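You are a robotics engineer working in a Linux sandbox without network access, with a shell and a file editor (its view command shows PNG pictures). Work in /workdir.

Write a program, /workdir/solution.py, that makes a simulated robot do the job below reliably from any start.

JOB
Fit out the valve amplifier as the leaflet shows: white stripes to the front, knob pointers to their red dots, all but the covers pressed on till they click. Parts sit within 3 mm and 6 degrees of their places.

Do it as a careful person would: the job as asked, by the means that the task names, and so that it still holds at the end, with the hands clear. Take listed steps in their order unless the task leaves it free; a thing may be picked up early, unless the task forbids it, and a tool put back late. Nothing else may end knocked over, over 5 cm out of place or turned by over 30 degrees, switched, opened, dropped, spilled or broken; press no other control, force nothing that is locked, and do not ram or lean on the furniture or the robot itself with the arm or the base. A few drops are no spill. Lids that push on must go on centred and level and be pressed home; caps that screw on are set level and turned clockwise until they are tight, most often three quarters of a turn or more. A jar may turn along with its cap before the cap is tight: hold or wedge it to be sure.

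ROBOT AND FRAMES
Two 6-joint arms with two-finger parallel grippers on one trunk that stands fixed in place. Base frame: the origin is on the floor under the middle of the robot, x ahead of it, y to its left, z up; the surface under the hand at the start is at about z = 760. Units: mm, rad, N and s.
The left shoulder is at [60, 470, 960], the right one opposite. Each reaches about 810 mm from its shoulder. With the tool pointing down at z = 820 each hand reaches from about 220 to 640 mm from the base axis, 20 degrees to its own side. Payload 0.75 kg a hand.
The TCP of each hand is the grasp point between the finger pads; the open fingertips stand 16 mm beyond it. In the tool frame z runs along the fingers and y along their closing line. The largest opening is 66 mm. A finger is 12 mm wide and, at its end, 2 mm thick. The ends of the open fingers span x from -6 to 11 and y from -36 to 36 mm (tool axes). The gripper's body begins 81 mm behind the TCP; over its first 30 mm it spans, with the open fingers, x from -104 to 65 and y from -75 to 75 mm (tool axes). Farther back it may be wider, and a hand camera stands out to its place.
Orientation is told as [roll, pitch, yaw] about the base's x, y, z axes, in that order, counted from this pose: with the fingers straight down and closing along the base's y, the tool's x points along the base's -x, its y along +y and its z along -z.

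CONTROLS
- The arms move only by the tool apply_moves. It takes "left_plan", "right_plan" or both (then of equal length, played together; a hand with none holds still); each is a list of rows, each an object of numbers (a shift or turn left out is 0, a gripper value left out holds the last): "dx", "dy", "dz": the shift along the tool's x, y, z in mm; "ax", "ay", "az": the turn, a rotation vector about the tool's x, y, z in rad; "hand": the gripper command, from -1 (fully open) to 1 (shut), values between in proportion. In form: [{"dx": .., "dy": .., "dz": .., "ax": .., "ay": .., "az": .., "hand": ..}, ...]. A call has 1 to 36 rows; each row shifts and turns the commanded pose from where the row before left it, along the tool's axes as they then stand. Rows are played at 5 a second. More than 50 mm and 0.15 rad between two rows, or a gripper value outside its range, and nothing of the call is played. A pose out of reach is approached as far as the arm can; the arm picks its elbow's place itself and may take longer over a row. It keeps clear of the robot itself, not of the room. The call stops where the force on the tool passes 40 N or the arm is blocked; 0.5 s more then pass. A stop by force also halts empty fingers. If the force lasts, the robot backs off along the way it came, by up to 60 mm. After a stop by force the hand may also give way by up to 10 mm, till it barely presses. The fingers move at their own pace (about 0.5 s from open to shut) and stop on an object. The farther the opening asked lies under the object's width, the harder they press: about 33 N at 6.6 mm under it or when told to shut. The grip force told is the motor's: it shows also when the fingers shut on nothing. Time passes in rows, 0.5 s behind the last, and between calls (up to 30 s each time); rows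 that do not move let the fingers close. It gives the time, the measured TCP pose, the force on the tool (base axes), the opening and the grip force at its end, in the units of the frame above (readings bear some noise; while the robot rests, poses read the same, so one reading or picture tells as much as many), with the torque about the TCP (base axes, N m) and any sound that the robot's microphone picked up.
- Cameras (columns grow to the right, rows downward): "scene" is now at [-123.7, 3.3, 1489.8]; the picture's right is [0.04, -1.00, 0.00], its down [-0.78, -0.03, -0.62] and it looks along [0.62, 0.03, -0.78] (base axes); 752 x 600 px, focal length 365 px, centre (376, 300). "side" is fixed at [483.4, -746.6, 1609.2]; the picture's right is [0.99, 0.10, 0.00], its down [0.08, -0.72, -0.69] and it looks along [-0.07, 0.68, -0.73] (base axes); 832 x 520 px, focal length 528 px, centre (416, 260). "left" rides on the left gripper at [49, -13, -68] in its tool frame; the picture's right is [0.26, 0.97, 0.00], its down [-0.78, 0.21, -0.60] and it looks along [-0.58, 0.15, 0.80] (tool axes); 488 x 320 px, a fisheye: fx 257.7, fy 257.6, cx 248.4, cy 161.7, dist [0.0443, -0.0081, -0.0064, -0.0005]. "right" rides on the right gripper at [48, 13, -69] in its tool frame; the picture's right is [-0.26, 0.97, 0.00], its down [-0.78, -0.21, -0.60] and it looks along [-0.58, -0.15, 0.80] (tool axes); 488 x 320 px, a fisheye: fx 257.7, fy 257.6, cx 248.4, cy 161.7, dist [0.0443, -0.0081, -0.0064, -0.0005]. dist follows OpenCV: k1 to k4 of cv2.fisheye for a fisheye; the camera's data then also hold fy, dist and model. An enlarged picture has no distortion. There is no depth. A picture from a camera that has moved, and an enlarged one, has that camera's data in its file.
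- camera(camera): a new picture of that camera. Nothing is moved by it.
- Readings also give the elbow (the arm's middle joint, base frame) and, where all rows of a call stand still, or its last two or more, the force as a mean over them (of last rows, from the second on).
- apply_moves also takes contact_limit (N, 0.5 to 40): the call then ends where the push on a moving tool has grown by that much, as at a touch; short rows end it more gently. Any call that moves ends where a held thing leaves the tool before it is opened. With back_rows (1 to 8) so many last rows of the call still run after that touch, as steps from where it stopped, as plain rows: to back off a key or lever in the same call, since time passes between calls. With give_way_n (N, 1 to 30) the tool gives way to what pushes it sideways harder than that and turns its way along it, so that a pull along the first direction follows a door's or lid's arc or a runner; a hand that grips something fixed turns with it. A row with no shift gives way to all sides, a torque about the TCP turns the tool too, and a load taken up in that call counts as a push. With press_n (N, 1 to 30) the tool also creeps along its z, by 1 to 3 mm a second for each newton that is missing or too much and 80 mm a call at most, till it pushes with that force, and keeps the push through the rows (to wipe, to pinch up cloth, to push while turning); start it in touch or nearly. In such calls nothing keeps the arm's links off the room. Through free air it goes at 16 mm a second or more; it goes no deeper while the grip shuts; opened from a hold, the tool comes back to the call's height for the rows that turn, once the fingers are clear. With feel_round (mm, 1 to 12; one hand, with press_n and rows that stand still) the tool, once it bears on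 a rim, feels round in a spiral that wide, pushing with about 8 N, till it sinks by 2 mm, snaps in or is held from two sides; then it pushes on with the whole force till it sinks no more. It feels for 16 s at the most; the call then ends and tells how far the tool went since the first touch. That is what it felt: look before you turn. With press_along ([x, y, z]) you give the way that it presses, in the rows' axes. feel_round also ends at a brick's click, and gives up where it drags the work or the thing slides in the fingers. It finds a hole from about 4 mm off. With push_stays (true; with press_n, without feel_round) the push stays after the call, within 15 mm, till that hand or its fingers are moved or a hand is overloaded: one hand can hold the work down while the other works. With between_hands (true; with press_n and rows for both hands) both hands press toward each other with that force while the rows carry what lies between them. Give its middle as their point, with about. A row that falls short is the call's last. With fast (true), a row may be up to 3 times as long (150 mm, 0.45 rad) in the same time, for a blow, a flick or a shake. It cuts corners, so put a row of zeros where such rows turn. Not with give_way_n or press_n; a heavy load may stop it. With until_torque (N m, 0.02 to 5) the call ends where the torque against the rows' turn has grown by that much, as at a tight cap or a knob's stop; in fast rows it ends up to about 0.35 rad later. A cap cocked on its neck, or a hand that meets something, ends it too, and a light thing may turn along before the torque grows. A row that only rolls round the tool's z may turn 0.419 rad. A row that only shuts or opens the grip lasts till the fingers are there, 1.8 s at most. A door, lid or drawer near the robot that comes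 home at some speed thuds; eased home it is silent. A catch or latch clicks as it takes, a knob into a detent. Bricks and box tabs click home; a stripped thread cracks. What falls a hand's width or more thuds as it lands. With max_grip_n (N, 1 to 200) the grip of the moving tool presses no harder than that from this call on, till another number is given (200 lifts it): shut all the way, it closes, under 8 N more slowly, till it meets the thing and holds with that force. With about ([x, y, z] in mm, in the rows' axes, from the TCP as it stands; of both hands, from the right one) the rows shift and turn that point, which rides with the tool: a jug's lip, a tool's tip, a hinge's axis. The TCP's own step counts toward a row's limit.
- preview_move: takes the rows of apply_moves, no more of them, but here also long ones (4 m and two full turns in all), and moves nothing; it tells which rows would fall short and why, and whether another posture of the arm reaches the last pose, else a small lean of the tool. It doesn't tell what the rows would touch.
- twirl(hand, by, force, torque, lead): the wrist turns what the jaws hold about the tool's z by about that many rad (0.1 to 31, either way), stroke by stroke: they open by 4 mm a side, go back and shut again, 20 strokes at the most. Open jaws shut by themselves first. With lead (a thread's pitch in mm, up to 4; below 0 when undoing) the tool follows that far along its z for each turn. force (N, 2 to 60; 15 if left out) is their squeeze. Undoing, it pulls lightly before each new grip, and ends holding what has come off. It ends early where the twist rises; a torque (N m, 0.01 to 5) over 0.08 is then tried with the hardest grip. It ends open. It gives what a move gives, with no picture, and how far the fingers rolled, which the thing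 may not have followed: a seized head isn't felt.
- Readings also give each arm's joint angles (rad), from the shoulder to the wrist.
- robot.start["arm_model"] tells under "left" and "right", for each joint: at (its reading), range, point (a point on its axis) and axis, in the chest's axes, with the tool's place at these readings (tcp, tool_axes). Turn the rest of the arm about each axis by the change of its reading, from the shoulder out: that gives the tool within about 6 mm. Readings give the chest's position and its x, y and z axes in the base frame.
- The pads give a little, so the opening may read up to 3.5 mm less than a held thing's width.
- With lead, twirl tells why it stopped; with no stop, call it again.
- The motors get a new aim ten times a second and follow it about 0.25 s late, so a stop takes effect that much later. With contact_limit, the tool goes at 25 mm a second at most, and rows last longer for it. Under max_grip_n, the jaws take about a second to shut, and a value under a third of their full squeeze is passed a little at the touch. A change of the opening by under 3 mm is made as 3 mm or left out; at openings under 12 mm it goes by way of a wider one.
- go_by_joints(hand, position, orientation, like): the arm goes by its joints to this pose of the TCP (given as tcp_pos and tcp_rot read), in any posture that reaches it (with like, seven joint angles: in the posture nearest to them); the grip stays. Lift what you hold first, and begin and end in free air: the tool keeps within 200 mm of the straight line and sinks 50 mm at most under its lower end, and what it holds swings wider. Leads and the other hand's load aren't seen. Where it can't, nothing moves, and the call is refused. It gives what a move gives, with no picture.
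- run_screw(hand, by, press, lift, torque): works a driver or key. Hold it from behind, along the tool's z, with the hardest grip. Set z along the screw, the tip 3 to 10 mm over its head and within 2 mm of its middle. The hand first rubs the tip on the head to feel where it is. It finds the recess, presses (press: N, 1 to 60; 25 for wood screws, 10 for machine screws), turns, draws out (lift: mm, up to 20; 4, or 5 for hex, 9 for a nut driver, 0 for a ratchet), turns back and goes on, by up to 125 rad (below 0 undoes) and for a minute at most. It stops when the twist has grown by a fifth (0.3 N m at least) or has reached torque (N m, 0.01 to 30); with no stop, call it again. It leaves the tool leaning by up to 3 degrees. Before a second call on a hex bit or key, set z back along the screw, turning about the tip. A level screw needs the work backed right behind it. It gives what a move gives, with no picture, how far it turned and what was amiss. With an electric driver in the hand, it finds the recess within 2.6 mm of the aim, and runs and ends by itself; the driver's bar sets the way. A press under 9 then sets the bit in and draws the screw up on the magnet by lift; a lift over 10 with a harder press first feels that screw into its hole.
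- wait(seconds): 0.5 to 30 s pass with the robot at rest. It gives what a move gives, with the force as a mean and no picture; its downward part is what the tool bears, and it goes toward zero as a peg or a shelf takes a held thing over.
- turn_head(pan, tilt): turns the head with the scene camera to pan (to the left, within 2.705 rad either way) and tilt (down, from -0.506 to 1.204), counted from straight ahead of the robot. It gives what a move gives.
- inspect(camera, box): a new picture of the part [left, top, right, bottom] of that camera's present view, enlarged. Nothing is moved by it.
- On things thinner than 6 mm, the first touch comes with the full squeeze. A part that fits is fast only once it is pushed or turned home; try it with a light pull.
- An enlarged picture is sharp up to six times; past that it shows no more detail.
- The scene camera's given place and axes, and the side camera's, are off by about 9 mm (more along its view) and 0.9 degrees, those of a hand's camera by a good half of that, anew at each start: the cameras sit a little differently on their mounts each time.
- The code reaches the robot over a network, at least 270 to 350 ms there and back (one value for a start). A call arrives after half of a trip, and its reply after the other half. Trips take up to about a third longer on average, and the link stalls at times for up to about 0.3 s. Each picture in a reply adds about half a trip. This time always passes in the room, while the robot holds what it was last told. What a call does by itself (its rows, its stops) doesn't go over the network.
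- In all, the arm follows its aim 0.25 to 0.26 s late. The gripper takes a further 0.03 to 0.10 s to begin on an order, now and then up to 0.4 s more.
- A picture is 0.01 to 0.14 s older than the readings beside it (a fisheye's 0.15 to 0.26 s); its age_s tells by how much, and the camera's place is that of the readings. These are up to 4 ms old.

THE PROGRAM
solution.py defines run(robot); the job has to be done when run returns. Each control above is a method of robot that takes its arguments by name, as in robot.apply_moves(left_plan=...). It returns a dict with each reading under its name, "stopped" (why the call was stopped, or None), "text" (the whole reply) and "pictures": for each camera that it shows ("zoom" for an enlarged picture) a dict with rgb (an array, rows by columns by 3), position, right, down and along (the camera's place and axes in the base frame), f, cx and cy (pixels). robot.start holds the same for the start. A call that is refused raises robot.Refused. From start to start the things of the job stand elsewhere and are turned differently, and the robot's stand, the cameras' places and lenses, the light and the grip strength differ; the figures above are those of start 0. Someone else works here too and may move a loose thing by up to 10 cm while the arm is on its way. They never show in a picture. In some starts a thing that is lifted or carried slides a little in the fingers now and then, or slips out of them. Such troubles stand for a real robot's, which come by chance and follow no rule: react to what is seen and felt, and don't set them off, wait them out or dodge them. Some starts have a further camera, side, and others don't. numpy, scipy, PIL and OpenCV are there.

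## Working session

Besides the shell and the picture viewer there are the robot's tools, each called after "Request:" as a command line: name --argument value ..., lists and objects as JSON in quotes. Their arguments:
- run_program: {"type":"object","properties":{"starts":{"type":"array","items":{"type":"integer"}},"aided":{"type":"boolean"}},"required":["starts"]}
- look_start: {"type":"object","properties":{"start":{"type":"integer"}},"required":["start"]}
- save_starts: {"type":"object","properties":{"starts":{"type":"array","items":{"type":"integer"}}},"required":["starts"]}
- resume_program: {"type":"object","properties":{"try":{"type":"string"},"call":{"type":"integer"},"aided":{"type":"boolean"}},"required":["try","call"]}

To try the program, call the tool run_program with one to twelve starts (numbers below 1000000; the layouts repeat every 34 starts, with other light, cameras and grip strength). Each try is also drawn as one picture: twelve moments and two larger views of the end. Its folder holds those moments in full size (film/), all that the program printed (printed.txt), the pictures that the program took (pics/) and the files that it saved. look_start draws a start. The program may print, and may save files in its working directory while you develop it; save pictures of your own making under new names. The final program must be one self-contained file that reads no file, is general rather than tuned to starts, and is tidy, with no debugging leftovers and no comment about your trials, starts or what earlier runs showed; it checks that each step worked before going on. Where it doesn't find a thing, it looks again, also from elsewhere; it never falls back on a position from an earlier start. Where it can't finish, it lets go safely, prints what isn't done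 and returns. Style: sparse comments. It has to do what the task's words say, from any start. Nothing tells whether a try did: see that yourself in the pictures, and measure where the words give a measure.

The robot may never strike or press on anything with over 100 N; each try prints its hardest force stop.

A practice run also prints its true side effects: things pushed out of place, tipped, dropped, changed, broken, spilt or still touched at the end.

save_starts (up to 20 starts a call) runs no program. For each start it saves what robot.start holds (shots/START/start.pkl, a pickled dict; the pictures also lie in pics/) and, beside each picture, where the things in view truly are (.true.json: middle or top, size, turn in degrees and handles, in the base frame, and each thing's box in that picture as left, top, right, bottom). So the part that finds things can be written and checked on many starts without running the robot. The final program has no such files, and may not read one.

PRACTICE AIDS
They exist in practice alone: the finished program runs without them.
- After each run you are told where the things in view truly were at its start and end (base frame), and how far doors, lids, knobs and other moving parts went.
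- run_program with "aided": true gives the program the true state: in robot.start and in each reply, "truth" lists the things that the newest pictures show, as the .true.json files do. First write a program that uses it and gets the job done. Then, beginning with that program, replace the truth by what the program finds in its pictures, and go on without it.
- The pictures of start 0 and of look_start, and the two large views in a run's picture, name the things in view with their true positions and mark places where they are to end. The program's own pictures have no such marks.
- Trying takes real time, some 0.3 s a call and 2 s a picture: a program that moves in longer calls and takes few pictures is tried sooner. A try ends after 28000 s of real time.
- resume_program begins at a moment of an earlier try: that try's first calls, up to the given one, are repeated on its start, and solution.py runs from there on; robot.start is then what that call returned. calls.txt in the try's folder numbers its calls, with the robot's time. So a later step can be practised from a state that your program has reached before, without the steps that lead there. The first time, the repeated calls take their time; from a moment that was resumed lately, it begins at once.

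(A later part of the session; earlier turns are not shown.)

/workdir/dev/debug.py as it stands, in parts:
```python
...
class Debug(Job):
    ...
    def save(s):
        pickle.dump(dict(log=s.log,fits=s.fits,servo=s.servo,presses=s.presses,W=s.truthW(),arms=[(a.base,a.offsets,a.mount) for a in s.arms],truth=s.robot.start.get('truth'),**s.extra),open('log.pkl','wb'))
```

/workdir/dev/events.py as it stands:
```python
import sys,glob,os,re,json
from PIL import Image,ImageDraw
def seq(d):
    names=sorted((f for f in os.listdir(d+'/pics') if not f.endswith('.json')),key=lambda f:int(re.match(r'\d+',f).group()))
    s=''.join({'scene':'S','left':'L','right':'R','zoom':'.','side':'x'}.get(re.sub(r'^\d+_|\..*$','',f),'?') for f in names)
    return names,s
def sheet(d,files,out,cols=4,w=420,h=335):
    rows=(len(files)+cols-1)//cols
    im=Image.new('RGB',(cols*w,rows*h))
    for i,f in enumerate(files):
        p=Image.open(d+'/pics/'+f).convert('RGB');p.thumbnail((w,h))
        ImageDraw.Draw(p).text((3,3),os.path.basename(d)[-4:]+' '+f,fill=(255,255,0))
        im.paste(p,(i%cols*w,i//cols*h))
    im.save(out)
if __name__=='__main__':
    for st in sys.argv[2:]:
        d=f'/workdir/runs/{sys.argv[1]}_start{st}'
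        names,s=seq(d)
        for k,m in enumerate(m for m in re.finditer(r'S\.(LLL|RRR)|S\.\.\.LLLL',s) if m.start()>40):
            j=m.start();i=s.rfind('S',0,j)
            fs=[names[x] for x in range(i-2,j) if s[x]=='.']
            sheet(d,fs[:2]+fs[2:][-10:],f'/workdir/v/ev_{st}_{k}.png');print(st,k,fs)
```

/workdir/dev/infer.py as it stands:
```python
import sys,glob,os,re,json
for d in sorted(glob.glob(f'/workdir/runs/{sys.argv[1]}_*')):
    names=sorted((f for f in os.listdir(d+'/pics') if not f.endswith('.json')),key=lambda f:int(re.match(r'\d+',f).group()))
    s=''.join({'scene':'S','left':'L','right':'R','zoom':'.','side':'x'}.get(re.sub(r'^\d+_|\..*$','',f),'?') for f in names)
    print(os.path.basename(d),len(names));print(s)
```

Request:
run_program --starts '[2080,2081,2082,2083,2084,2085,2086,2087,2088,2089]'

```text
start 2080: the program ran to its end; ended at 2413 s after 1415 calls; force stops 0; side effects: none; picture: runs/045_start2080/film.png
truly, at the start (base frame, mm): transformer cover middle [470.0, -205.0, 792.0], turned -90.0 degrees; transformer cover middle [456.0, -303.0, 792.0], turned 85.0 degrees; power valve middle [293.0, 366.0, 811.0], turned -87.0 degrees; power valve middle [348.0, 320.0, 783.0], turned 147.0 degrees; power valve middle [395.0, 226.0, 811.0], turned -87.0 degrees; power valve middle [486.0, 303.0, 811.0], turned -87.0 degrees; driver valve middle [300.0, 222.0, 799.0], turned -87.0 degrees; driver valve middle [387.0, 370.0, 799.0], turned -87.0 degrees; rectifier valve middle [490.0, 231.0, 817.0], turned -87.0 degrees; capacitor middle [342.0, 363.0, 783.0], turned -42.0 degrees; capacitor middle [453.0, 365.0, 783.0], turned 4.0 degrees; valve shield middle [374.0, -238.0, 786.0], turned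 32.0 degrees; valve shield middle [380.0, -330.0, 802.0], turned -90.0 degrees; amplifier knob middle [285.0, -190.0, 776.0], turned -90.0 degrees; amplifier knob middle [289.0, -242.0, 776.0], turned -99.0 degrees; amplifier knob middle [285.0, -330.0, 776.0], turned -90.0 degrees
truly, at the end (base frame, mm): transformer cover middle [446.0, -79.0, 828.0], turned 90.0 degrees; transformer cover middle [447.0, 128.0, 828.0], turned -180.0 degrees; power valve middle [380.0, 56.0, 847.0], turned -90.0 degrees; power valve middle [380.0, 118.0, 847.0], turned -89.0 degrees; power valve middle [380.0, -6.0, 847.0], turned -90.0 degrees; power valve middle [380.0, -68.0, 847.0], turned -90.0 degrees; driver valve middle [316.0, 78.0, 835.0], turned -90.0 degrees; driver valve middle [316.0, -28.0, 835.0], turned -94.0 degrees; rectifier valve middle [447.0, 25.0, 853.0], turned -90.0 degrees; capacitor middle [447.0, 72.0, 837.0], turned -90.0 degrees; capacitor middle [447.0, -22.0, 837.0], turned -90.0 degrees; valve shield middle [316.0, 78.0, 838.0], turned 171.0 degrees; valve shield middle [316.0, -28.0, 838.0], turned -75.0 degrees; amplifier knob middle [314.0, 133.0, 816.0], turned -90.0 degrees; amplifier knob middle [314.0, 25.0, 816.0], turned -92.0 degrees; amplifier knob middle [314.0, -83.0, 816.0], turned -90.0 degrees

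start 2081: the program ran to its end; ended at 2528 s after 1486 calls; force stops 0; side effects: none; picture: runs/045_start2081/film.png
truly, at the start (base frame, mm): transformer cover middle [574.0, -189.0, 792.0], turned -87.0 degrees; transformer cover middle [580.0, -299.0, 792.0], turned -87.0 degrees; power valve middle [393.0, 392.0, 811.0], turned -93.0 degrees; power valve middle [484.0, 315.0, 811.0], turned -93.0 degrees; power valve middle [479.0, 243.0, 811.0], turned -93.0 degrees; power valve middle [578.0, 309.0, 811.0], turned -93.0 degrees; driver valve middle [423.0, 186.0, 775.0], turned -62.0 degrees; driver valve middle [488.0, 387.0, 799.0], turned -93.0 degrees; rectifier valve middle [560.0, 224.0, 817.0], turned 112.0 degrees; capacitor middle [417.0, 298.0, 783.0], turned -7.0 degrees; capacitor middle [536.0, 303.0, 783.0], turned 7.0 degrees; valve shield middle [474.0, -193.0, 786.0], turned -131.0 degrees; valve shield middle [513.0, -348.0, 786.0], turned 156.0 degrees; amplifier knob middle [388.0, -184.0, 776.0], turned -87.0 degrees; amplifier knob middle [402.0, -247.0, 776.0], turned -135.0 degrees; amplifier knob middle [396.0, -323.0, 776.0], turned -87.0 degrees
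truly, at the end (base frame, mm): transformer cover middle [547.0, -78.0, 828.0], turned 0.0 degrees; transformer cover middle [547.0, 128.0, 828.0], turned -90.0 degrees; power valve middle [480.0, 56.0, 847.0], turned -90.0 degrees; power valve middle [480.0, -68.0, 847.0], turned -91.0 degrees; power valve middle [480.0, -6.0, 847.0], turned -90.0 degrees; power valve middle [480.0, 118.0, 847.0], turned -90.0 degrees; driver valve middle [416.0, 78.0, 835.0], turned -91.0 degrees; driver valve middle [416.0, -28.0, 835.0], turned -90.0 degrees; rectifier valve middle [547.0, 25.0, 853.0], turned -90.0 degrees; capacitor middle [547.0, -22.0, 837.0], turned -89.0 degrees; capacitor middle [547.0, 72.0, 837.0], turned -91.0 degrees; valve shield middle [416.0, 78.0, 838.0], turned -80.0 degrees; valve shield middle [416.0, -28.0, 838.0], turned -95.0 degrees; amplifier knob middle [414.0, -83.0, 816.0], turned -90.0 degrees; amplifier knob middle [414.0, 133.0, 816.0], turned -90.0 degrees; amplifier knob middle [414.0, 25.0, 816.0], turned -89.0 degrees

start 2082: the program ran to its end; ended at 2131 s after 1256 calls; force stops 0; side effects: none; picture: runs/045_start2082/film.png
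truly, at the start (base frame, mm): transformer cover middle [516.0, -194.0, 792.0], turned -88.0 degrees; transformer cover middle [519.0, -303.0, 792.0], turned -88.0 degrees; power valve middle [330.0, 384.0, 811.0], turned -88.0 degrees; power valve middle [428.0, 316.0, 811.0], turned -88.0 degrees; power valve middle [430.0, 244.0, 811.0], turned -88.0 degrees; power valve middle [522.0, 319.0, 811.0], turned -88.0 degrees; driver valve middle [335.0, 240.0, 799.0], turned -88.0 degrees; driver valve middle [425.0, 388.0, 799.0], turned -88.0 degrees; rectifier valve middle [525.0, 247.0, 817.0], turned -88.0 degrees; capacitor middle [380.0, 317.0, 783.0], turned 52.0 degrees; capacitor middle [546.0, 375.0, 783.0], turned 113.0 degrees; valve shield middle [394.0, -231.0, 786.0], turned -34.0 degrees; valve shield middle [412.0, -298.0, 786.0], turned -10.0 degrees; amplifier knob middle [315.0, -182.0, 776.0], turned -92.0 degrees; amplifier knob middle [332.0, -254.0, 776.0], turned -88.0 degrees; amplifier knob middle [334.0, -324.0, 776.0], turned -88.0 degrees
truly, at the end (base frame, mm): transformer cover middle [496.0, -79.0, 828.0], turned 180.0 degrees; transformer cover middle [497.0, 129.0, 828.0], turned -90.0 degrees; power valve middle [430.0, 118.0, 847.0], turned -90.0 degrees; power valve middle [430.0, 56.0, 847.0], turned -89.0 degrees; power valve middle [430.0, -6.0, 847.0], turned -91.0 degrees; power valve middle [430.0, -68.0, 847.0], turned -90.0 degrees; driver valve middle [366.0, 78.0, 835.0], turned -90.0 degrees; driver valve middle [366.0, -28.0, 835.0], turned -89.0 degrees; rectifier valve middle [497.0, 25.0, 853.0], turned -90.0 degrees; capacitor middle [497.0, -22.0, 837.0], turned -90.0 degrees; capacitor middle [497.0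, 72.0, 837.0], turned -91.0 degrees; valve shield middle [366.0, -28.0, 838.0], turned -93.0 degrees; valve shield middle [366.0, 78.0, 838.0], turned -96.0 degrees; amplifier knob middle [364.0, 133.0, 816.0], turned -91.0 degrees; amplifier knob middle [364.0, 25.0, 816.0], turned -91.0 degrees; amplifier knob middle [364.0, -83.0, 816.0], turned -90.0 degrees

start 2083: the program ran to its end; ended at 2216 s after 1302 calls; force stops 0; side effects: none; picture: runs/045_start2083/film.png
truly, at the start (base frame, mm): transformer cover middle [469.0, -205.0, 792.0], turned -92.0 degrees; transformer cover middle [454.0, -295.0, 792.0], turned -56.0 degrees; power valve middle [295.0, 364.0, 811.0], turned -88.0 degrees; power valve middle [393.0, 296.0, 811.0], turned -88.0 degrees; power valve middle [395.0, 224.0, 811.0], turned -88.0 degrees; power valve middle [493.0, 316.0, 813.0], turned -155.0 degrees; driver valve middle [300.0, 221.0, 799.0], turned -88.0 degrees; driver valve middle [390.0, 368.0, 799.0], turned -88.0 degrees; rectifier valve middle [490.0, 227.0, 817.0], turned -88.0 degrees; capacitor middle [316.0, 278.0, 801.0], turned -101.0 degrees; capacitor middle [443.0, 298.0, 783.0], turned -23.0 degrees; valve shield middle [354.0, -245.0, 787.0], turned -131.0 degrees; valve shield middle [373.0, -361.0, 787.0], turned 95.0 degrees; amplifier knob middle [285.0, -185.0, 776.0], turned -92.0 degrees; amplifier knob middle [283.0, -255.0, 776.0], turned -92.0 degrees; amplifier knob middle [281.0, -325.0, 776.0], turned -92.0 degrees
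truly, at the end (base frame, mm): transformer cover middle [446.0, -79.0, 828.0], turned -180.0 degrees; transformer cover middle [448.0, 129.0, 828.0], turned -90.0 degrees; power valve middle [380.0, -6.0, 847.0], turned -90.0 degrees; power valve middle [380.0, 118.0, 847.0], turned -89.0 degrees; power valve middle [380.0, -68.0, 847.0], turned -91.0 degrees; power valve middle [380.0, 56.0, 847.0], turned -90.0 degrees; driver valve middle [316.0, -28.0, 835.0], turned -91.0 degrees; driver valve middle [316.0, 78.0, 835.0], turned -90.0 degrees; rectifier valve middle [447.0, 25.0, 853.0], turned -90.0 degrees; capacitor middle [447.0, -22.0, 837.0], turned -90.0 degrees; capacitor middle [447.0, 72.0, 837.0], turned -91.0 degrees; valve shield middle [316.0, -28.0, 838.0], turned 150.0 degrees; valve shield middle [316.0, 78.0, 838.0], turned -125.0 degrees; amplifier knob middle [314.0, 25.0, 816.0], turned -89.0 degrees; amplifier knob middle [314.0, 133.0, 816.0], turned -91.0 degrees; amplifier knob middle [314.0, -83.0, 816.0], turned -89.0 degrees

start 2084: the program ran to its end; ended at 2426 s after 1439 calls; force stops 0; side effects: none; picture: runs/045_start2084/film.png
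truly, at the start (base frame, mm): transformer cover middle [587.0, -231.0, 792.0], turned -101.0 degrees; transformer cover middle [566.0, -339.0, 792.0], turned -101.0 degrees; power valve middle [414.0, 376.0, 811.0], turned -88.0 degrees; power valve middle [511.0, 307.0, 811.0], turned -88.0 degrees; power valve middle [468.0, 245.0, 783.0], turned 163.0 degrees; power valve middle [606.0, 310.0, 811.0], turned -88.0 degrees; driver valve middle [425.0, 249.0, 799.0], turned -158.0 degrees; driver valve middle [509.0, 379.0, 799.0], turned -88.0 degrees; rectifier valve middle [608.0, 238.0, 817.0], turned -88.0 degrees; capacitor middle [416.0, 304.0, 801.0], turned -88.0 degrees; capacitor middle [611.0, 398.0, 803.0], turned -156.0 degrees; valve shield middle [513.0, -186.0, 786.0], turned 73.0 degrees; valve shield middle [475.0, -374.0, 786.0], turned -3.0 degrees; amplifier knob middle [409.0, -181.0, 776.0], turned -101.0 degrees; amplifier knob middle [395.0, -250.0, 776.0], turned -101.0 degrees; amplifier knob middle [382.0, -319.0, 776.0], turned -101.0 degrees
truly, at the end (base frame, mm): transformer cover middle [547.0, -78.0, 828.0], turned -90.0 degrees; transformer cover middle [547.0, 128.0, 828.0], turned 0.0 degrees; power valve middle [480.0, 56.0, 847.0], turned -91.0 degrees; power valve middle [480.0, 118.0, 847.0], turned -88.0 degrees; power valve middle [480.0, -68.0, 847.0], turned -89.0 degrees; power valve middle [480.0, -6.0, 847.0], turned -90.0 degrees; driver valve middle [416.0, 78.0, 835.0], turned -90.0 degrees; driver valve middle [416.0, -28.0, 835.0], turned -89.0 degrees; rectifier valve middle [547.0, 25.0, 853.0], turned -90.0 degrees; capacitor middle [547.0, 72.0, 837.0], turned -90.0 degrees; capacitor middle [547.0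, -22.0, 837.0], turned -90.0 degrees; valve shield middle [416.0, -28.0, 838.0], turned -30.0 degrees; valve shield middle [416.0, 78.0, 838.0], turned -120.0 degrees; amplifier knob middle [414.0, 133.0, 816.0], turned -89.0 degrees; amplifier knob middle [414.0, 25.0, 816.0], turned -91.0 degrees; amplifier knob middle [414.0, -83.0, 816.0], turned -90.0 degrees

start 2085: the program ran to its end; ended at 2040 s after 1261 calls; force stops 0; side effects: none; picture: runs/045_start2085/film.png
truly, at the start (base frame, mm): transformer cover middle [483.0, -158.0, 792.0], turned -95.0 degrees; transformer cover middle [473.0, -268.0, 792.0], turned -95.0 degrees; power valve middle [280.0, 447.0, 811.0], turned -90.0 degrees; power valve middle [387.0, 344.0, 782.0], turned -75.0 degrees; power valve middle [375.0, 303.0, 811.0], turned -90.0 degrees; power valve middle [470.0, 375.0, 811.0], turned -90.0 degrees; driver valve middle [280.0, 303.0, 799.0], turned -90.0 degrees; driver valve middle [375.0, 447.0, 799.0], turned -90.0 degrees; rectifier valve middle [470.0, 303.0, 817.0], turned -90.0 degrees; capacitor middle [295.0, 335.0, 783.0], turned -85.0 degrees; capacitor middle [503.0, 448.0, 783.0], turned -7.0 degrees; valve shield middle [361.0, -174.0, 786.0], turned -109.0 degrees; valve shield middle [382.0, -275.0, 802.0], turned -95.0 degrees; amplifier knob middle [300.0, -127.0, 776.0], turned -95.0 degrees; amplifier knob middle [294.0, -197.0, 776.0], turned -95.0 degrees; amplifier knob middle [288.0, -267.0, 776.0], turned -95.0 degrees
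truly, at the end (base frame, mm): transformer cover middle [446.0, 179.0, 828.0], turned 0.0 degrees; transformer cover middle [446.0, -28.0, 828.0], turned 180.0 degrees; power valve middle [380.0, 106.0, 847.0], turned -90.0 degrees; power valve middle [380.0, 168.0, 847.0], turned -89.0 degrees; power valve middle [380.0, 44.0, 847.0], turned -91.0 degrees; power valve middle [380.0, -18.0, 847.0], turned -89.0 degrees; driver valve middle [316.0, 128.0, 835.0], turned -90.0 degrees; driver valve middle [316.0, 22.0, 835.0], turned -90.0 degrees; rectifier valve middle [447.0, 75.0, 853.0], turned -90.0 degrees; capacitor middle [447.0, 28.0, 837.0], turned -90.0 degrees; capacitor middle [447.0, 122.0, 837.0], turned -90.0 degrees; valve shield middle [316.0, 128.0, 838.0], turned -167.0 degrees; valve shield middle [316.0, 22.0, 838.0], turned 60.0 degrees; amplifier knob middle [314.0, -33.0, 816.0], turned -90.0 degrees; amplifier knob middle [314.0, 183.0, 816.0], turned -89.0 degrees; amplifier knob middle [314.0, 75.0, 816.0], turned -90.0 degrees

start 2086: the program ran to its end; ended at 2483 s after 1446 calls; force stops 0; side effects: none; picture: runs/045_start2086/film.png
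truly, at the start (base frame, mm): transformer cover middle [472.0, -167.0, 792.0], turned -88.0 degrees; transformer cover middle [477.0, -277.0, 792.0], turned -88.0 degrees; power valve middle [285.0, 427.0, 811.0], turned -90.0 degrees; power valve middle [380.0, 355.0, 811.0], turned -90.0 degrees; power valve middle [360.0, 308.0, 782.0], turned 127.0 degrees; power valve middle [475.0, 355.0, 811.0], turned -90.0 degrees; driver valve middle [316.0, 338.0, 783.0], turned 169.0 degrees; driver valve middle [380.0, 427.0, 799.0], turned -90.0 degrees; rectifier valve middle [475.0, 283.0, 817.0], turned -90.0 degrees; capacitor middle [349.0, 359.0, 783.0], turned 0.0 degrees; capacitor middle [455.0, 458.0, 783.0], turned 130.0 degrees; valve shield middle [350.0, -191.0, 786.0], turned 20.0 degrees; valve shield middle [363.0, -263.0, 786.0], turned -13.0 degrees; amplifier knob middle [305.0, -140.0, 776.0], turned -84.0 degrees; amplifier knob middle [290.0, -229.0, 776.0], turned -88.0 degrees; amplifier knob middle [292.0, -299.0, 776.0], turned -88.0 degrees
truly, at the end (base frame, mm): transformer cover middle [447.0, 178.0, 828.0], turned -90.0 degrees; transformer cover middle [447.0, -29.0, 828.0], turned 0.0 degrees; power valve middle [380.0, 44.0, 847.0], turned -90.0 degrees; power valve middle [380.0, 106.0, 847.0], turned -90.0 degrees; power valve middle [380.0, 168.0, 847.0], turned -91.0 degrees; power valve middle [380.0, -18.0, 847.0], turned -90.0 degrees; driver valve middle [316.0, 128.0, 835.0], turned -90.0 degrees; driver valve middle [316.0, 22.0, 835.0], turned -90.0 degrees; rectifier valve middle [447.0, 75.0, 853.0], turned -91.0 degrees; capacitor middle [447.0, 122.0, 837.0], turned -91.0 degrees; capacitor middle [447.0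, 28.0, 837.0], turned -89.0 degrees; valve shield middle [316.0, 128.0, 838.0], turned -89.0 degrees; valve shield middle [316.0, 22.0, 838.0], turned -107.0 degrees; amplifier knob middle [314.0, 183.0, 816.0], turned -90.0 degrees; amplifier knob middle [314.0, 75.0, 816.0], turned -91.0 degrees; amplifier knob middle [314.0, -33.0, 816.0], turned -91.0 degrees

start 2087: the program ran to its end; ended at 2237 s after 1382 calls; force stops 0; side effects: none; picture: runs/045_start2087/film.png
truly, at the start (base frame, mm): transformer cover middle [573.0, -237.0, 792.0], turned -91.0 degrees; transformer cover middle [572.0, -347.0, 792.0], turned -91.0 degrees; power valve middle [382.0, 315.0, 811.0], turned -85.0 degrees; power valve middle [483.0, 252.0, 811.0], turned -85.0 degrees; power valve middle [489.0, 180.0, 811.0], turned -85.0 degrees; power valve middle [577.0, 260.0, 811.0], turned -85.0 degrees; driver valve middle [394.0, 172.0, 799.0], turned -85.0 degrees; driver valve middle [476.0, 323.0, 799.0], turned -85.0 degrees; rectifier valve middle [584.0, 188.0, 817.0], turned -85.0 degrees; capacitor middle [391.0, 277.0, 783.0], turned 68.0 degrees; capacitor middle [527.0, 344.0, 783.0], turned 15.0 degrees; valve shield middle [456.0, -301.0, 786.0], turned -29.0 degrees; valve shield middle [482.0, -361.0, 802.0], turned -91.0 degrees; amplifier knob middle [388.0, -220.0, 776.0], turned -91.0 degrees; amplifier knob middle [388.0, -290.0, 776.0], turned -91.0 degrees; amplifier knob middle [387.0, -360.0, 776.0], turned -91.0 degrees
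truly, at the end (base frame, mm): transformer cover middle [546.0, -128.0, 828.0], turned -90.0 degrees; transformer cover middle [546.0, 79.0, 828.0], turned -90.0 degrees; power valve middle [480.0, -118.0, 847.0], turned -91.0 degrees; power valve middle [480.0, 6.0, 847.0], turned -89.0 degrees; power valve middle [480.0, 68.0, 847.0], turned -90.0 degrees; power valve middle [480.0, -56.0, 847.0], turned -89.0 degrees; driver valve middle [416.0, 28.0, 835.0], turned -90.0 degrees; driver valve middle [416.0, -78.0, 835.0], turned -89.0 degrees; rectifier valve middle [547.0, -25.0, 853.0], turned -89.0 degrees; capacitor middle [547.0, 22.0, 837.0], turned -90.0 degrees; capacitor middle [547.0, -72.0, 837.0], turned -89.0 degrees; valve shield middle [416.0, -78.0, 838.0], turned -117.0 degrees; valve shield middle [416.0, 28.0, 838.0], turned 2.0 degrees; amplifier knob middle [414.0, -133.0, 816.0], turned -90.0 degrees; amplifier knob middle [414.0, -25.0, 816.0], turned -91.0 degrees; amplifier knob middle [414.0, 83.0, 816.0], turned -92.0 degrees

start 2088: the program ran to its end; ended at 3009 s after 1751 calls; force stops 0; side effects: none; picture: runs/045_start2088/film.png
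truly, at the start (base frame, mm): transformer cover middle [575.0, -108.0, 792.0], turned -89.0 degrees; transformer cover middle [572.0, -199.0, 792.0], turned -165.0 degrees; power valve middle [363.0, 610.0, 775.0], turned 92.0 degrees; power valve middle [480.0, 405.0, 811.0], turned -90.0 degrees; power valve middle [465.0, 307.0, 783.0], turned 20.0 degrees; power valve middle [575.0, 405.0, 811.0], turned -90.0 degrees; driver valve middle [385.0, 333.0, 799.0], turned -90.0 degrees; driver valve middle [480.0, 477.0, 799.0], turned -90.0 degrees; rectifier valve middle [575.0, 333.0, 817.0], turned -90.0 degrees; capacitor middle [388.0, 441.0, 783.0], turned 54.0 degrees; capacitor middle [615.0, 463.0, 783.0], turned -31.0 degrees; valve shield middle [450.0, -158.0, 786.0], turned -127.0 degrees; valve shield middle [580.0, -276.0, 786.0], turned -167.0 degrees; amplifier knob middle [390.0, -96.0, 776.0], turned -89.0 degrees; amplifier knob middle [391.0, -166.0, 776.0], turned -89.0 degrees; amplifier knob middle [406.0, -222.0, 776.0], turned 19.0 degrees
truly, at the end (base frame, mm): transformer cover middle [547.0, 21.0, 828.0], turned 0.0 degrees; transformer cover middle [548.0, 228.0, 828.0], turned 0.0 degrees; power valve middle [480.0, 156.0, 847.0], turned -90.0 degrees; power valve middle [480.0, 32.0, 847.0], turned -89.0 degrees; power valve middle [480.0, 218.0, 847.0], turned -90.0 degrees; power valve middle [480.0, 94.0, 847.0], turned -90.0 degrees; driver valve middle [416.0, 72.0, 835.0], turned -90.0 degrees; driver valve middle [416.0, 178.0, 835.0], turned -90.0 degrees; rectifier valve middle [547.0, 125.0, 853.0], turned -90.0 degrees; capacitor middle [547.0, 172.0, 837.0], turned -90.0 degrees; capacitor middle [547.0, 78.0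, 837.0], turned -90.0 degrees; valve shield middle [416.0, 178.0, 838.0], turned 168.0 degrees; valve shield middle [416.0, 72.0, 838.0], turned 7.0 degrees; amplifier knob middle [414.0, 125.0, 816.0], turned -91.0 degrees; amplifier knob middle [414.0, 17.0, 816.0], turned -90.0 degrees; amplifier knob middle [414.0, 233.0, 816.0], turned -91.0 degrees

start 2089: the program ran to its end; ended at 2086 s after 1295 calls; force stops 0; side effects: none; picture: runs/045_start2089/film.png
truly, at the start (base frame, mm): transformer cover middle [570.0, -255.0, 792.0], turned -90.0 degrees; transformer cover middle [570.0, -365.0, 792.0], turned -90.0 degrees; power valve middle [401.0, 321.0, 811.0], turned -86.0 degrees; power valve middle [501.0, 255.0, 811.0], turned -86.0 degrees; power valve middle [505.0, 183.0, 811.0], turned -86.0 degrees; power valve middle [607.0, 290.0, 782.0], turned -108.0 degrees; driver valve middle [411.0, 177.0, 799.0], turned -86.0 degrees; driver valve middle [496.0, 327.0, 799.0], turned -86.0 degrees; rectifier valve middle [600.0, 189.0, 817.0], turned -86.0 degrees; capacitor middle [380.0, 231.0, 783.0], turned 16.0 degrees; capacitor middle [591.0, 333.0, 801.0], turned -87.0 degrees; valve shield middle [489.0, -278.0, 786.0], turned -60.0 degrees; valve shield middle [495.0, -421.0, 786.0], turned -45.0 degrees; amplifier knob middle [398.0, -223.0, 776.0], turned -74.0 degrees; amplifier knob middle [385.0, -310.0, 776.0], turned -90.0 degrees; amplifier knob middle [379.0, -393.0, 776.0], turned -28.0 degrees
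truly, at the end (base frame, mm): transformer cover middle [547.0, -128.0, 828.0], turned -90.0 degrees; transformer cover middle [546.0, 78.0, 828.0], turned -90.0 degrees; power valve middle [480.0, -56.0, 847.0], turned -90.0 degrees; power valve middle [480.0, 6.0, 847.0], turned -91.0 degrees; power valve middle [480.0, 68.0, 847.0], turned -90.0 degrees; power valve middle [480.0, -118.0, 847.0], turned -91.0 degrees; driver valve middle [416.0, 28.0, 835.0], turned -90.0 degrees; driver valve middle [416.0, -78.0, 835.0], turned -90.0 degrees; rectifier valve middle [547.0, -25.0, 853.0], turned -90.0 degrees; capacitor middle [547.0, -72.0, 837.0], turned -90.0 degrees; capacitor middle [547.0, 22.0, 837.0], turned -90.0 degrees; valve shield middle [416.0, 28.0, 838.0], turned -80.0 degrees; valve shield middle [416.0, -78.0, 838.0], turned -90.0 degrees; amplifier knob middle [414.0, -25.0, 816.0], turned -90.0 degrees; amplifier knob middle [414.0, -133.0, 816.0], turned -93.0 degrees; amplifier knob middle [414.0, 83.0, 816.0], turned -89.0 degrees
```

```bash
cd /workdir && cmp solution.py dev/final_candidate_2.py && cmp solution.py runs/045_start2080/solution.py && echo "same file"; for d in runs/045_*; do echo "$d printed: [$(cat $d/printed.txt 2>/dev/null)]"; done; python3 dev/infer.py 045 | cut -c1-600 | sed 's/^SLRxS..LLLLLLLLRRRRRRRR..S...LLLLLLLLRRRRRRRR/>/'
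```

```text
same file
runs/045_start2080 printed: []
runs/045_start2081 printed: []
runs/045_start2082 printed: []
runs/045_start2083 printed: []
runs/045_start2084 printed: []
runs/045_start2085 printed: []
runs/045_start2086 printed: []
runs/045_start2087 printed: []
runs/045_start2088 printed: []
runs/045_start2089 printed: []
045_start2080 319
>...................S.........S........................S.............S............................................S.........S.........S.........S..........S.....................S.........S.........S.............S..........S..........S...................S.....................
045_start2081 338
>..............S.........S...................S.............S..........................S..L.L.L.L.L....................S.........S.........S.........S.........S.........S...................................S........S.............S.............S..........S..............S..........................
045_start2082 293
>....S.RRRRR...LLLLLLLLRRRRRRRR..............S.........S.....................S........................S.........S.........S.........S.........S.........S.........S.........S............S..........S..........S..............S..........................
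045_start2083 308
>.........S.........S..L.L.L.L.L........S...............S..........................S.........S.........S.........S..L.L.L.L.L........S.........S.........S.........S........S..........S..........S....S.RRRRR.RRRRR..........S..............S..........................
045_start2084 343
>..............S.RRRRR.RRRRR.............S.........S..L.L.L.L.L............................S.LLLLL.LLLLL.LLLLL.LLLLL.........S.........S...................S.........S.........S.........S.........S..L.L.L.L.L........S........S..........S..........S..........S..............S..........................
045_start2085 271
>..............S.........S........................S........................S.........S.........S.........S.........S..............S.........S.........S............S..........S..........S...................S.....................
045_start2086 313
>..............S.........S...................S.............S........................S.........S.........S.........S.........S........................S.........S.....................S.............S..........S...............S..............S...............................
045_start2087 297
>...LLLLLLLLRRRRRRRR..............S.........S.........................S...................S.........S.............S.........S.........S.........S.........S.........S........S.............S.............S.............S..........S..........................
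045_start2088 413
>...............S.RRRRR.RRRRR........................S..............S.....................S...........S.LLLLL.LLLLL............................S.........S.........S.........S..................................S.......S..............................S.........S.........S........S.............S........S.............S.............S...................S.....................
045_start2089 300
>.............S..............S.........S.......................S.........S.........S.....................S.........S.........S.........S.........S.........S........S.............S..........S....S.RRRRR.............S..............S..........................
```

```bash
cd /workdir && python3 - <<'EOF'
import sys;sys.path.insert(0,'dev')
from events import *
for st in (2082,2083,2084,2088,2089):
    d=f'/workdir/runs/045_start{st}';names,s=seq(d)
    for k,m in enumerate(m for m in re.finditer(r'S\.(LLL|RRR)',s) if m.start()>40):
        j=m.start();i=s.rfind('S',0,j)
        fs=[names[x] for x in range(i-2,j) if s[x]=='.']
        fs=fs[:2]+fs[2:][-16:]
        sheet(d,fs,f'/workdir/v/ev_{st}_{k}.png',cols=6,w=290,h=232);print(st,k,len(fs))
EOF
```

```text
2082 0 9
2083 0 6
2084 0 18
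2084 1 18
2088 0 18
2088 1 13
2089 0 6
```

View /workdir/v/ev_2084_0.png

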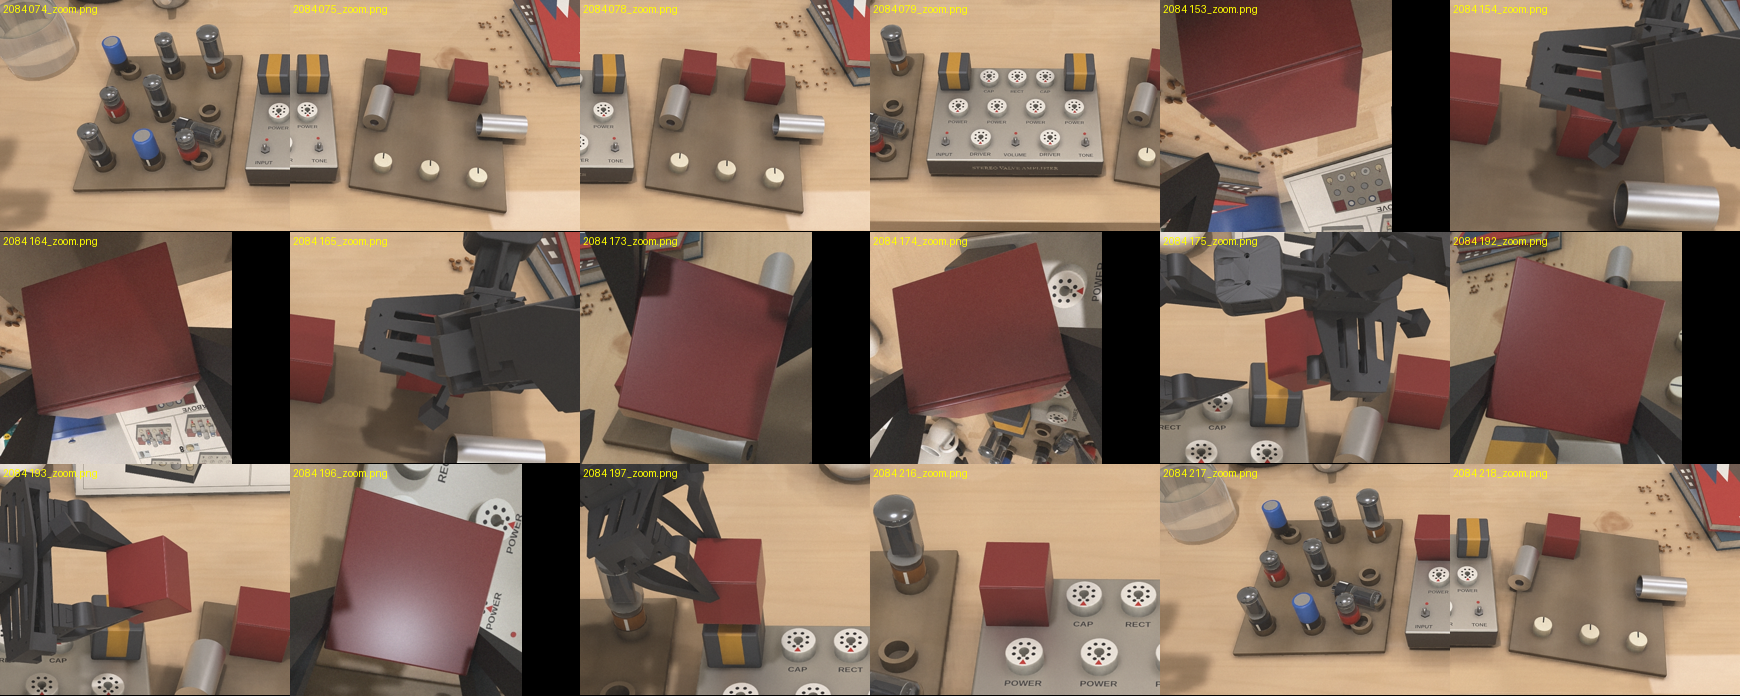

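View /workdir/v/ev_2084_1.png

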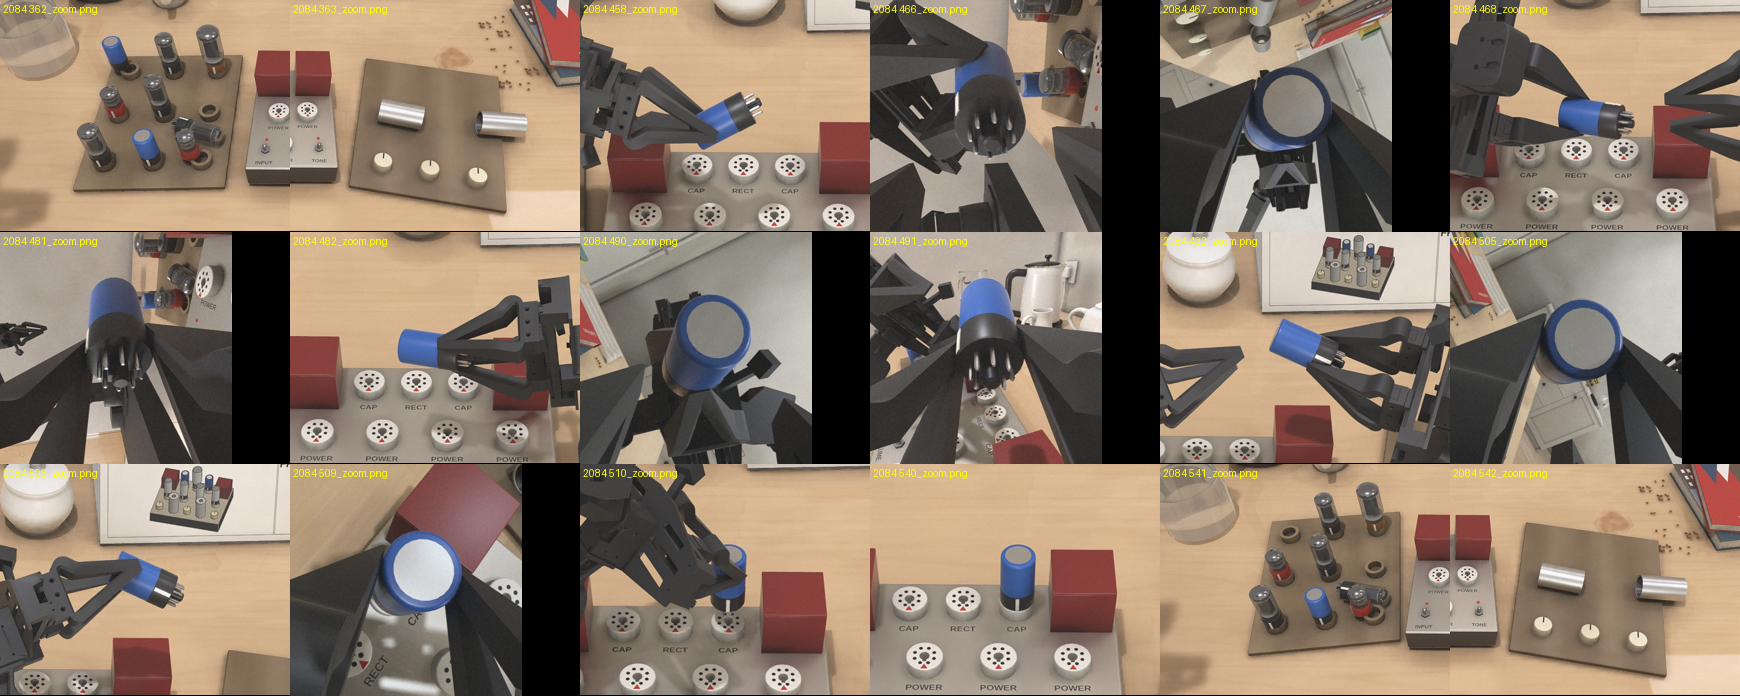

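View /workdir/v/ev_2088_0.png

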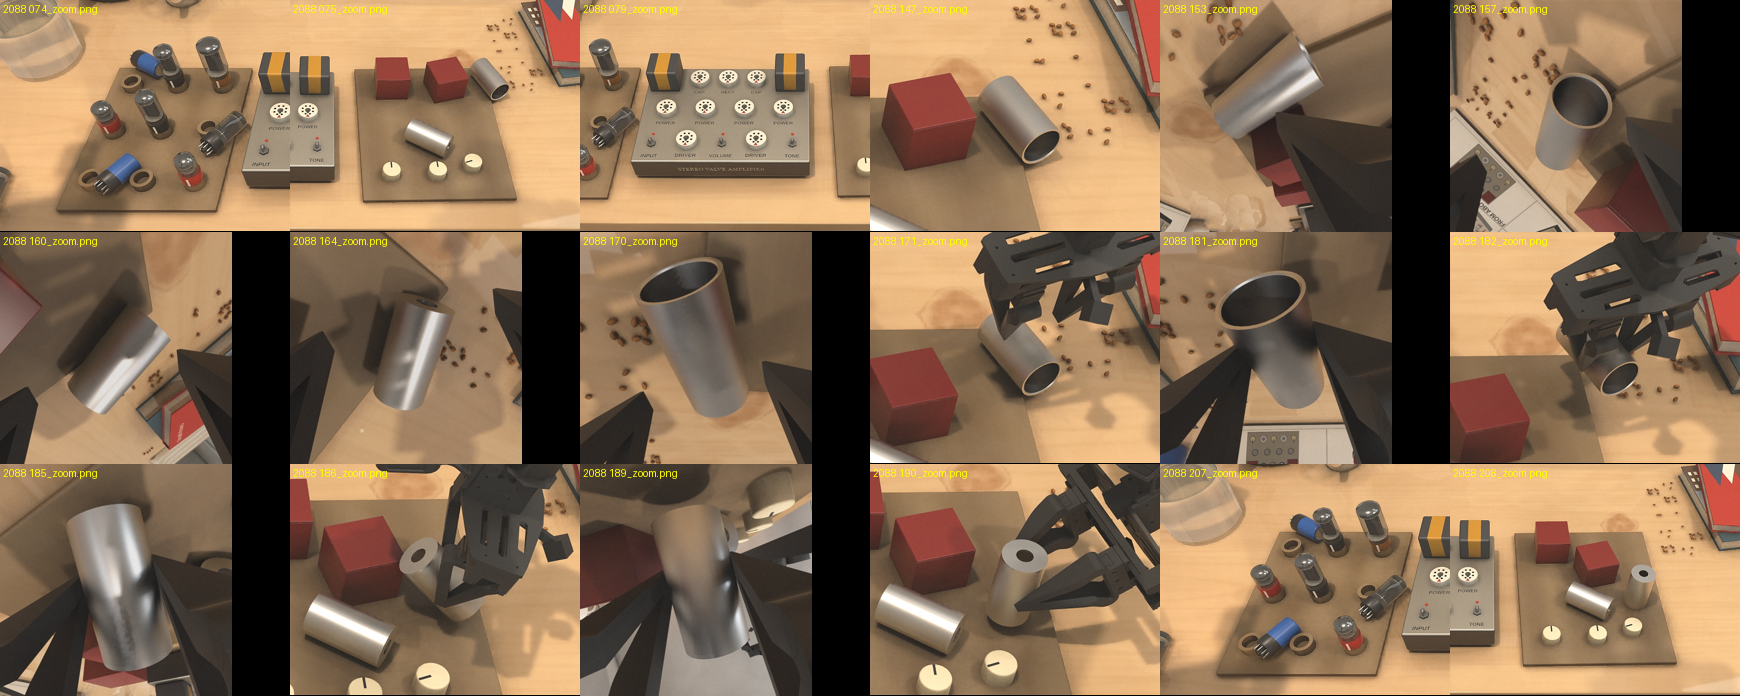

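View /workdir/v/ev_2088_1.png

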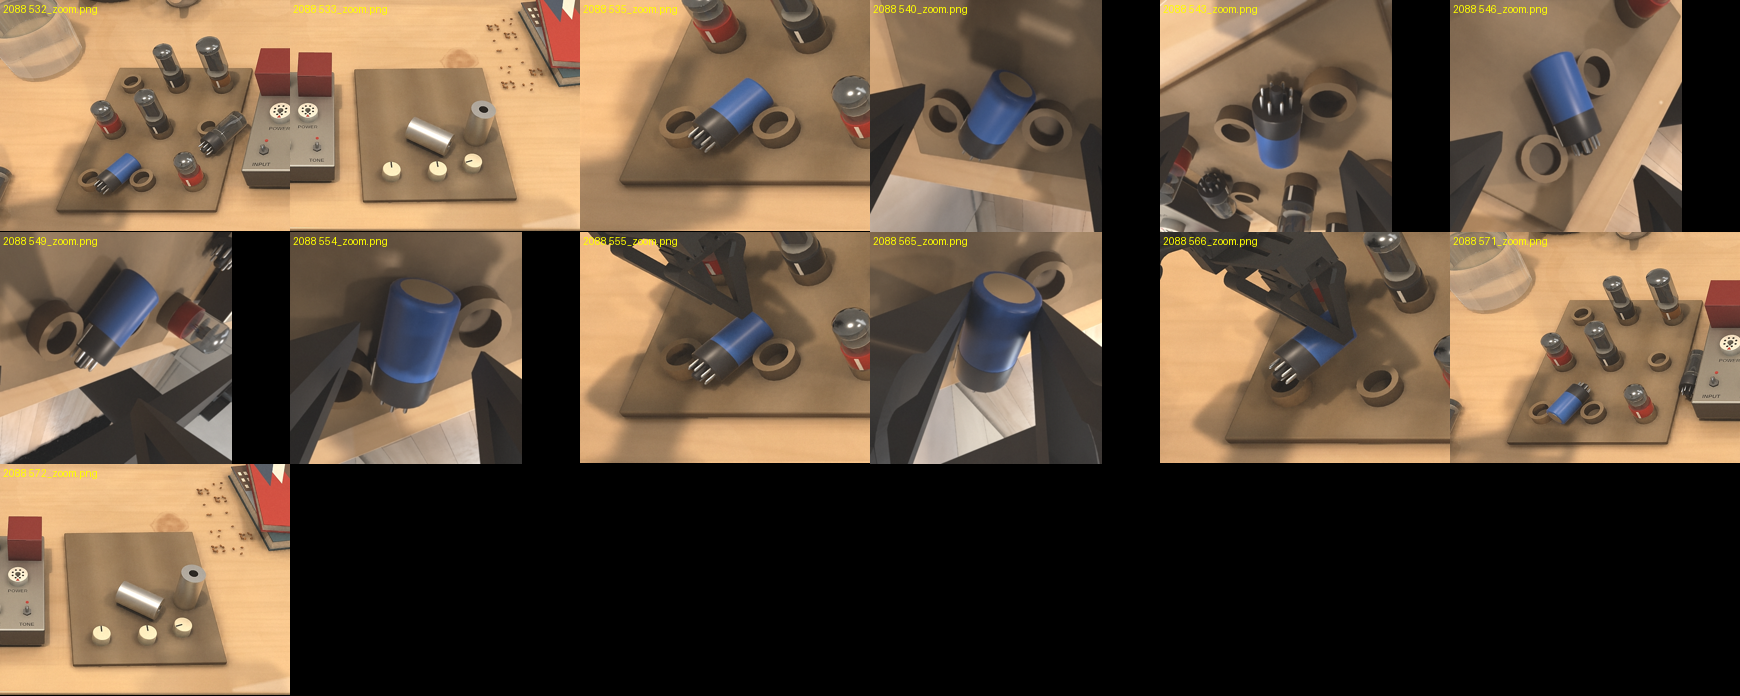

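```bash
cd /workdir && python3 - <<'EOF'
import sys;sys.path.insert(0,'dev')
from events import *
ims=[Image.open(f'v/ev_{st}_0.png') for st in (2082,2083,2089)]
im=Image.new('RGB',(ims[0].width,sum(i.height for i in ims)));y=0
for i in ims:im.paste(i,(0,y));y+=i.height
im.save('v/ev_rest.png')
print(sorted(os.listdir('runs/045_start2080/film')))
out=Image.new('RGB',(5*340,2*272))
for k,st in enumerate(range(2080,2090)):
    d=f'/workdir/runs/045_start{st}';names,s=seq(d)
    p=Image.open(d+'/pics/'+names[-6]).convert('RGB');p.thumbnail((340,272));ImageDraw.Draw(p).text((3,3),str(st),fill=(255,255,0));out.paste(p,(k%5*340,k//5*272))
out.save('v/ends_045.png')
EOF
```

```text
['00_0s.png', '01_70s.png', '02_156s.png', '03_340s.png', '04_594s.png', '05_780s.png', '06_1158s.png', '07_1409s.png', '08_1706s.png', '09_1943s.png', '10_2156s.png', '11_2413s.png']
```

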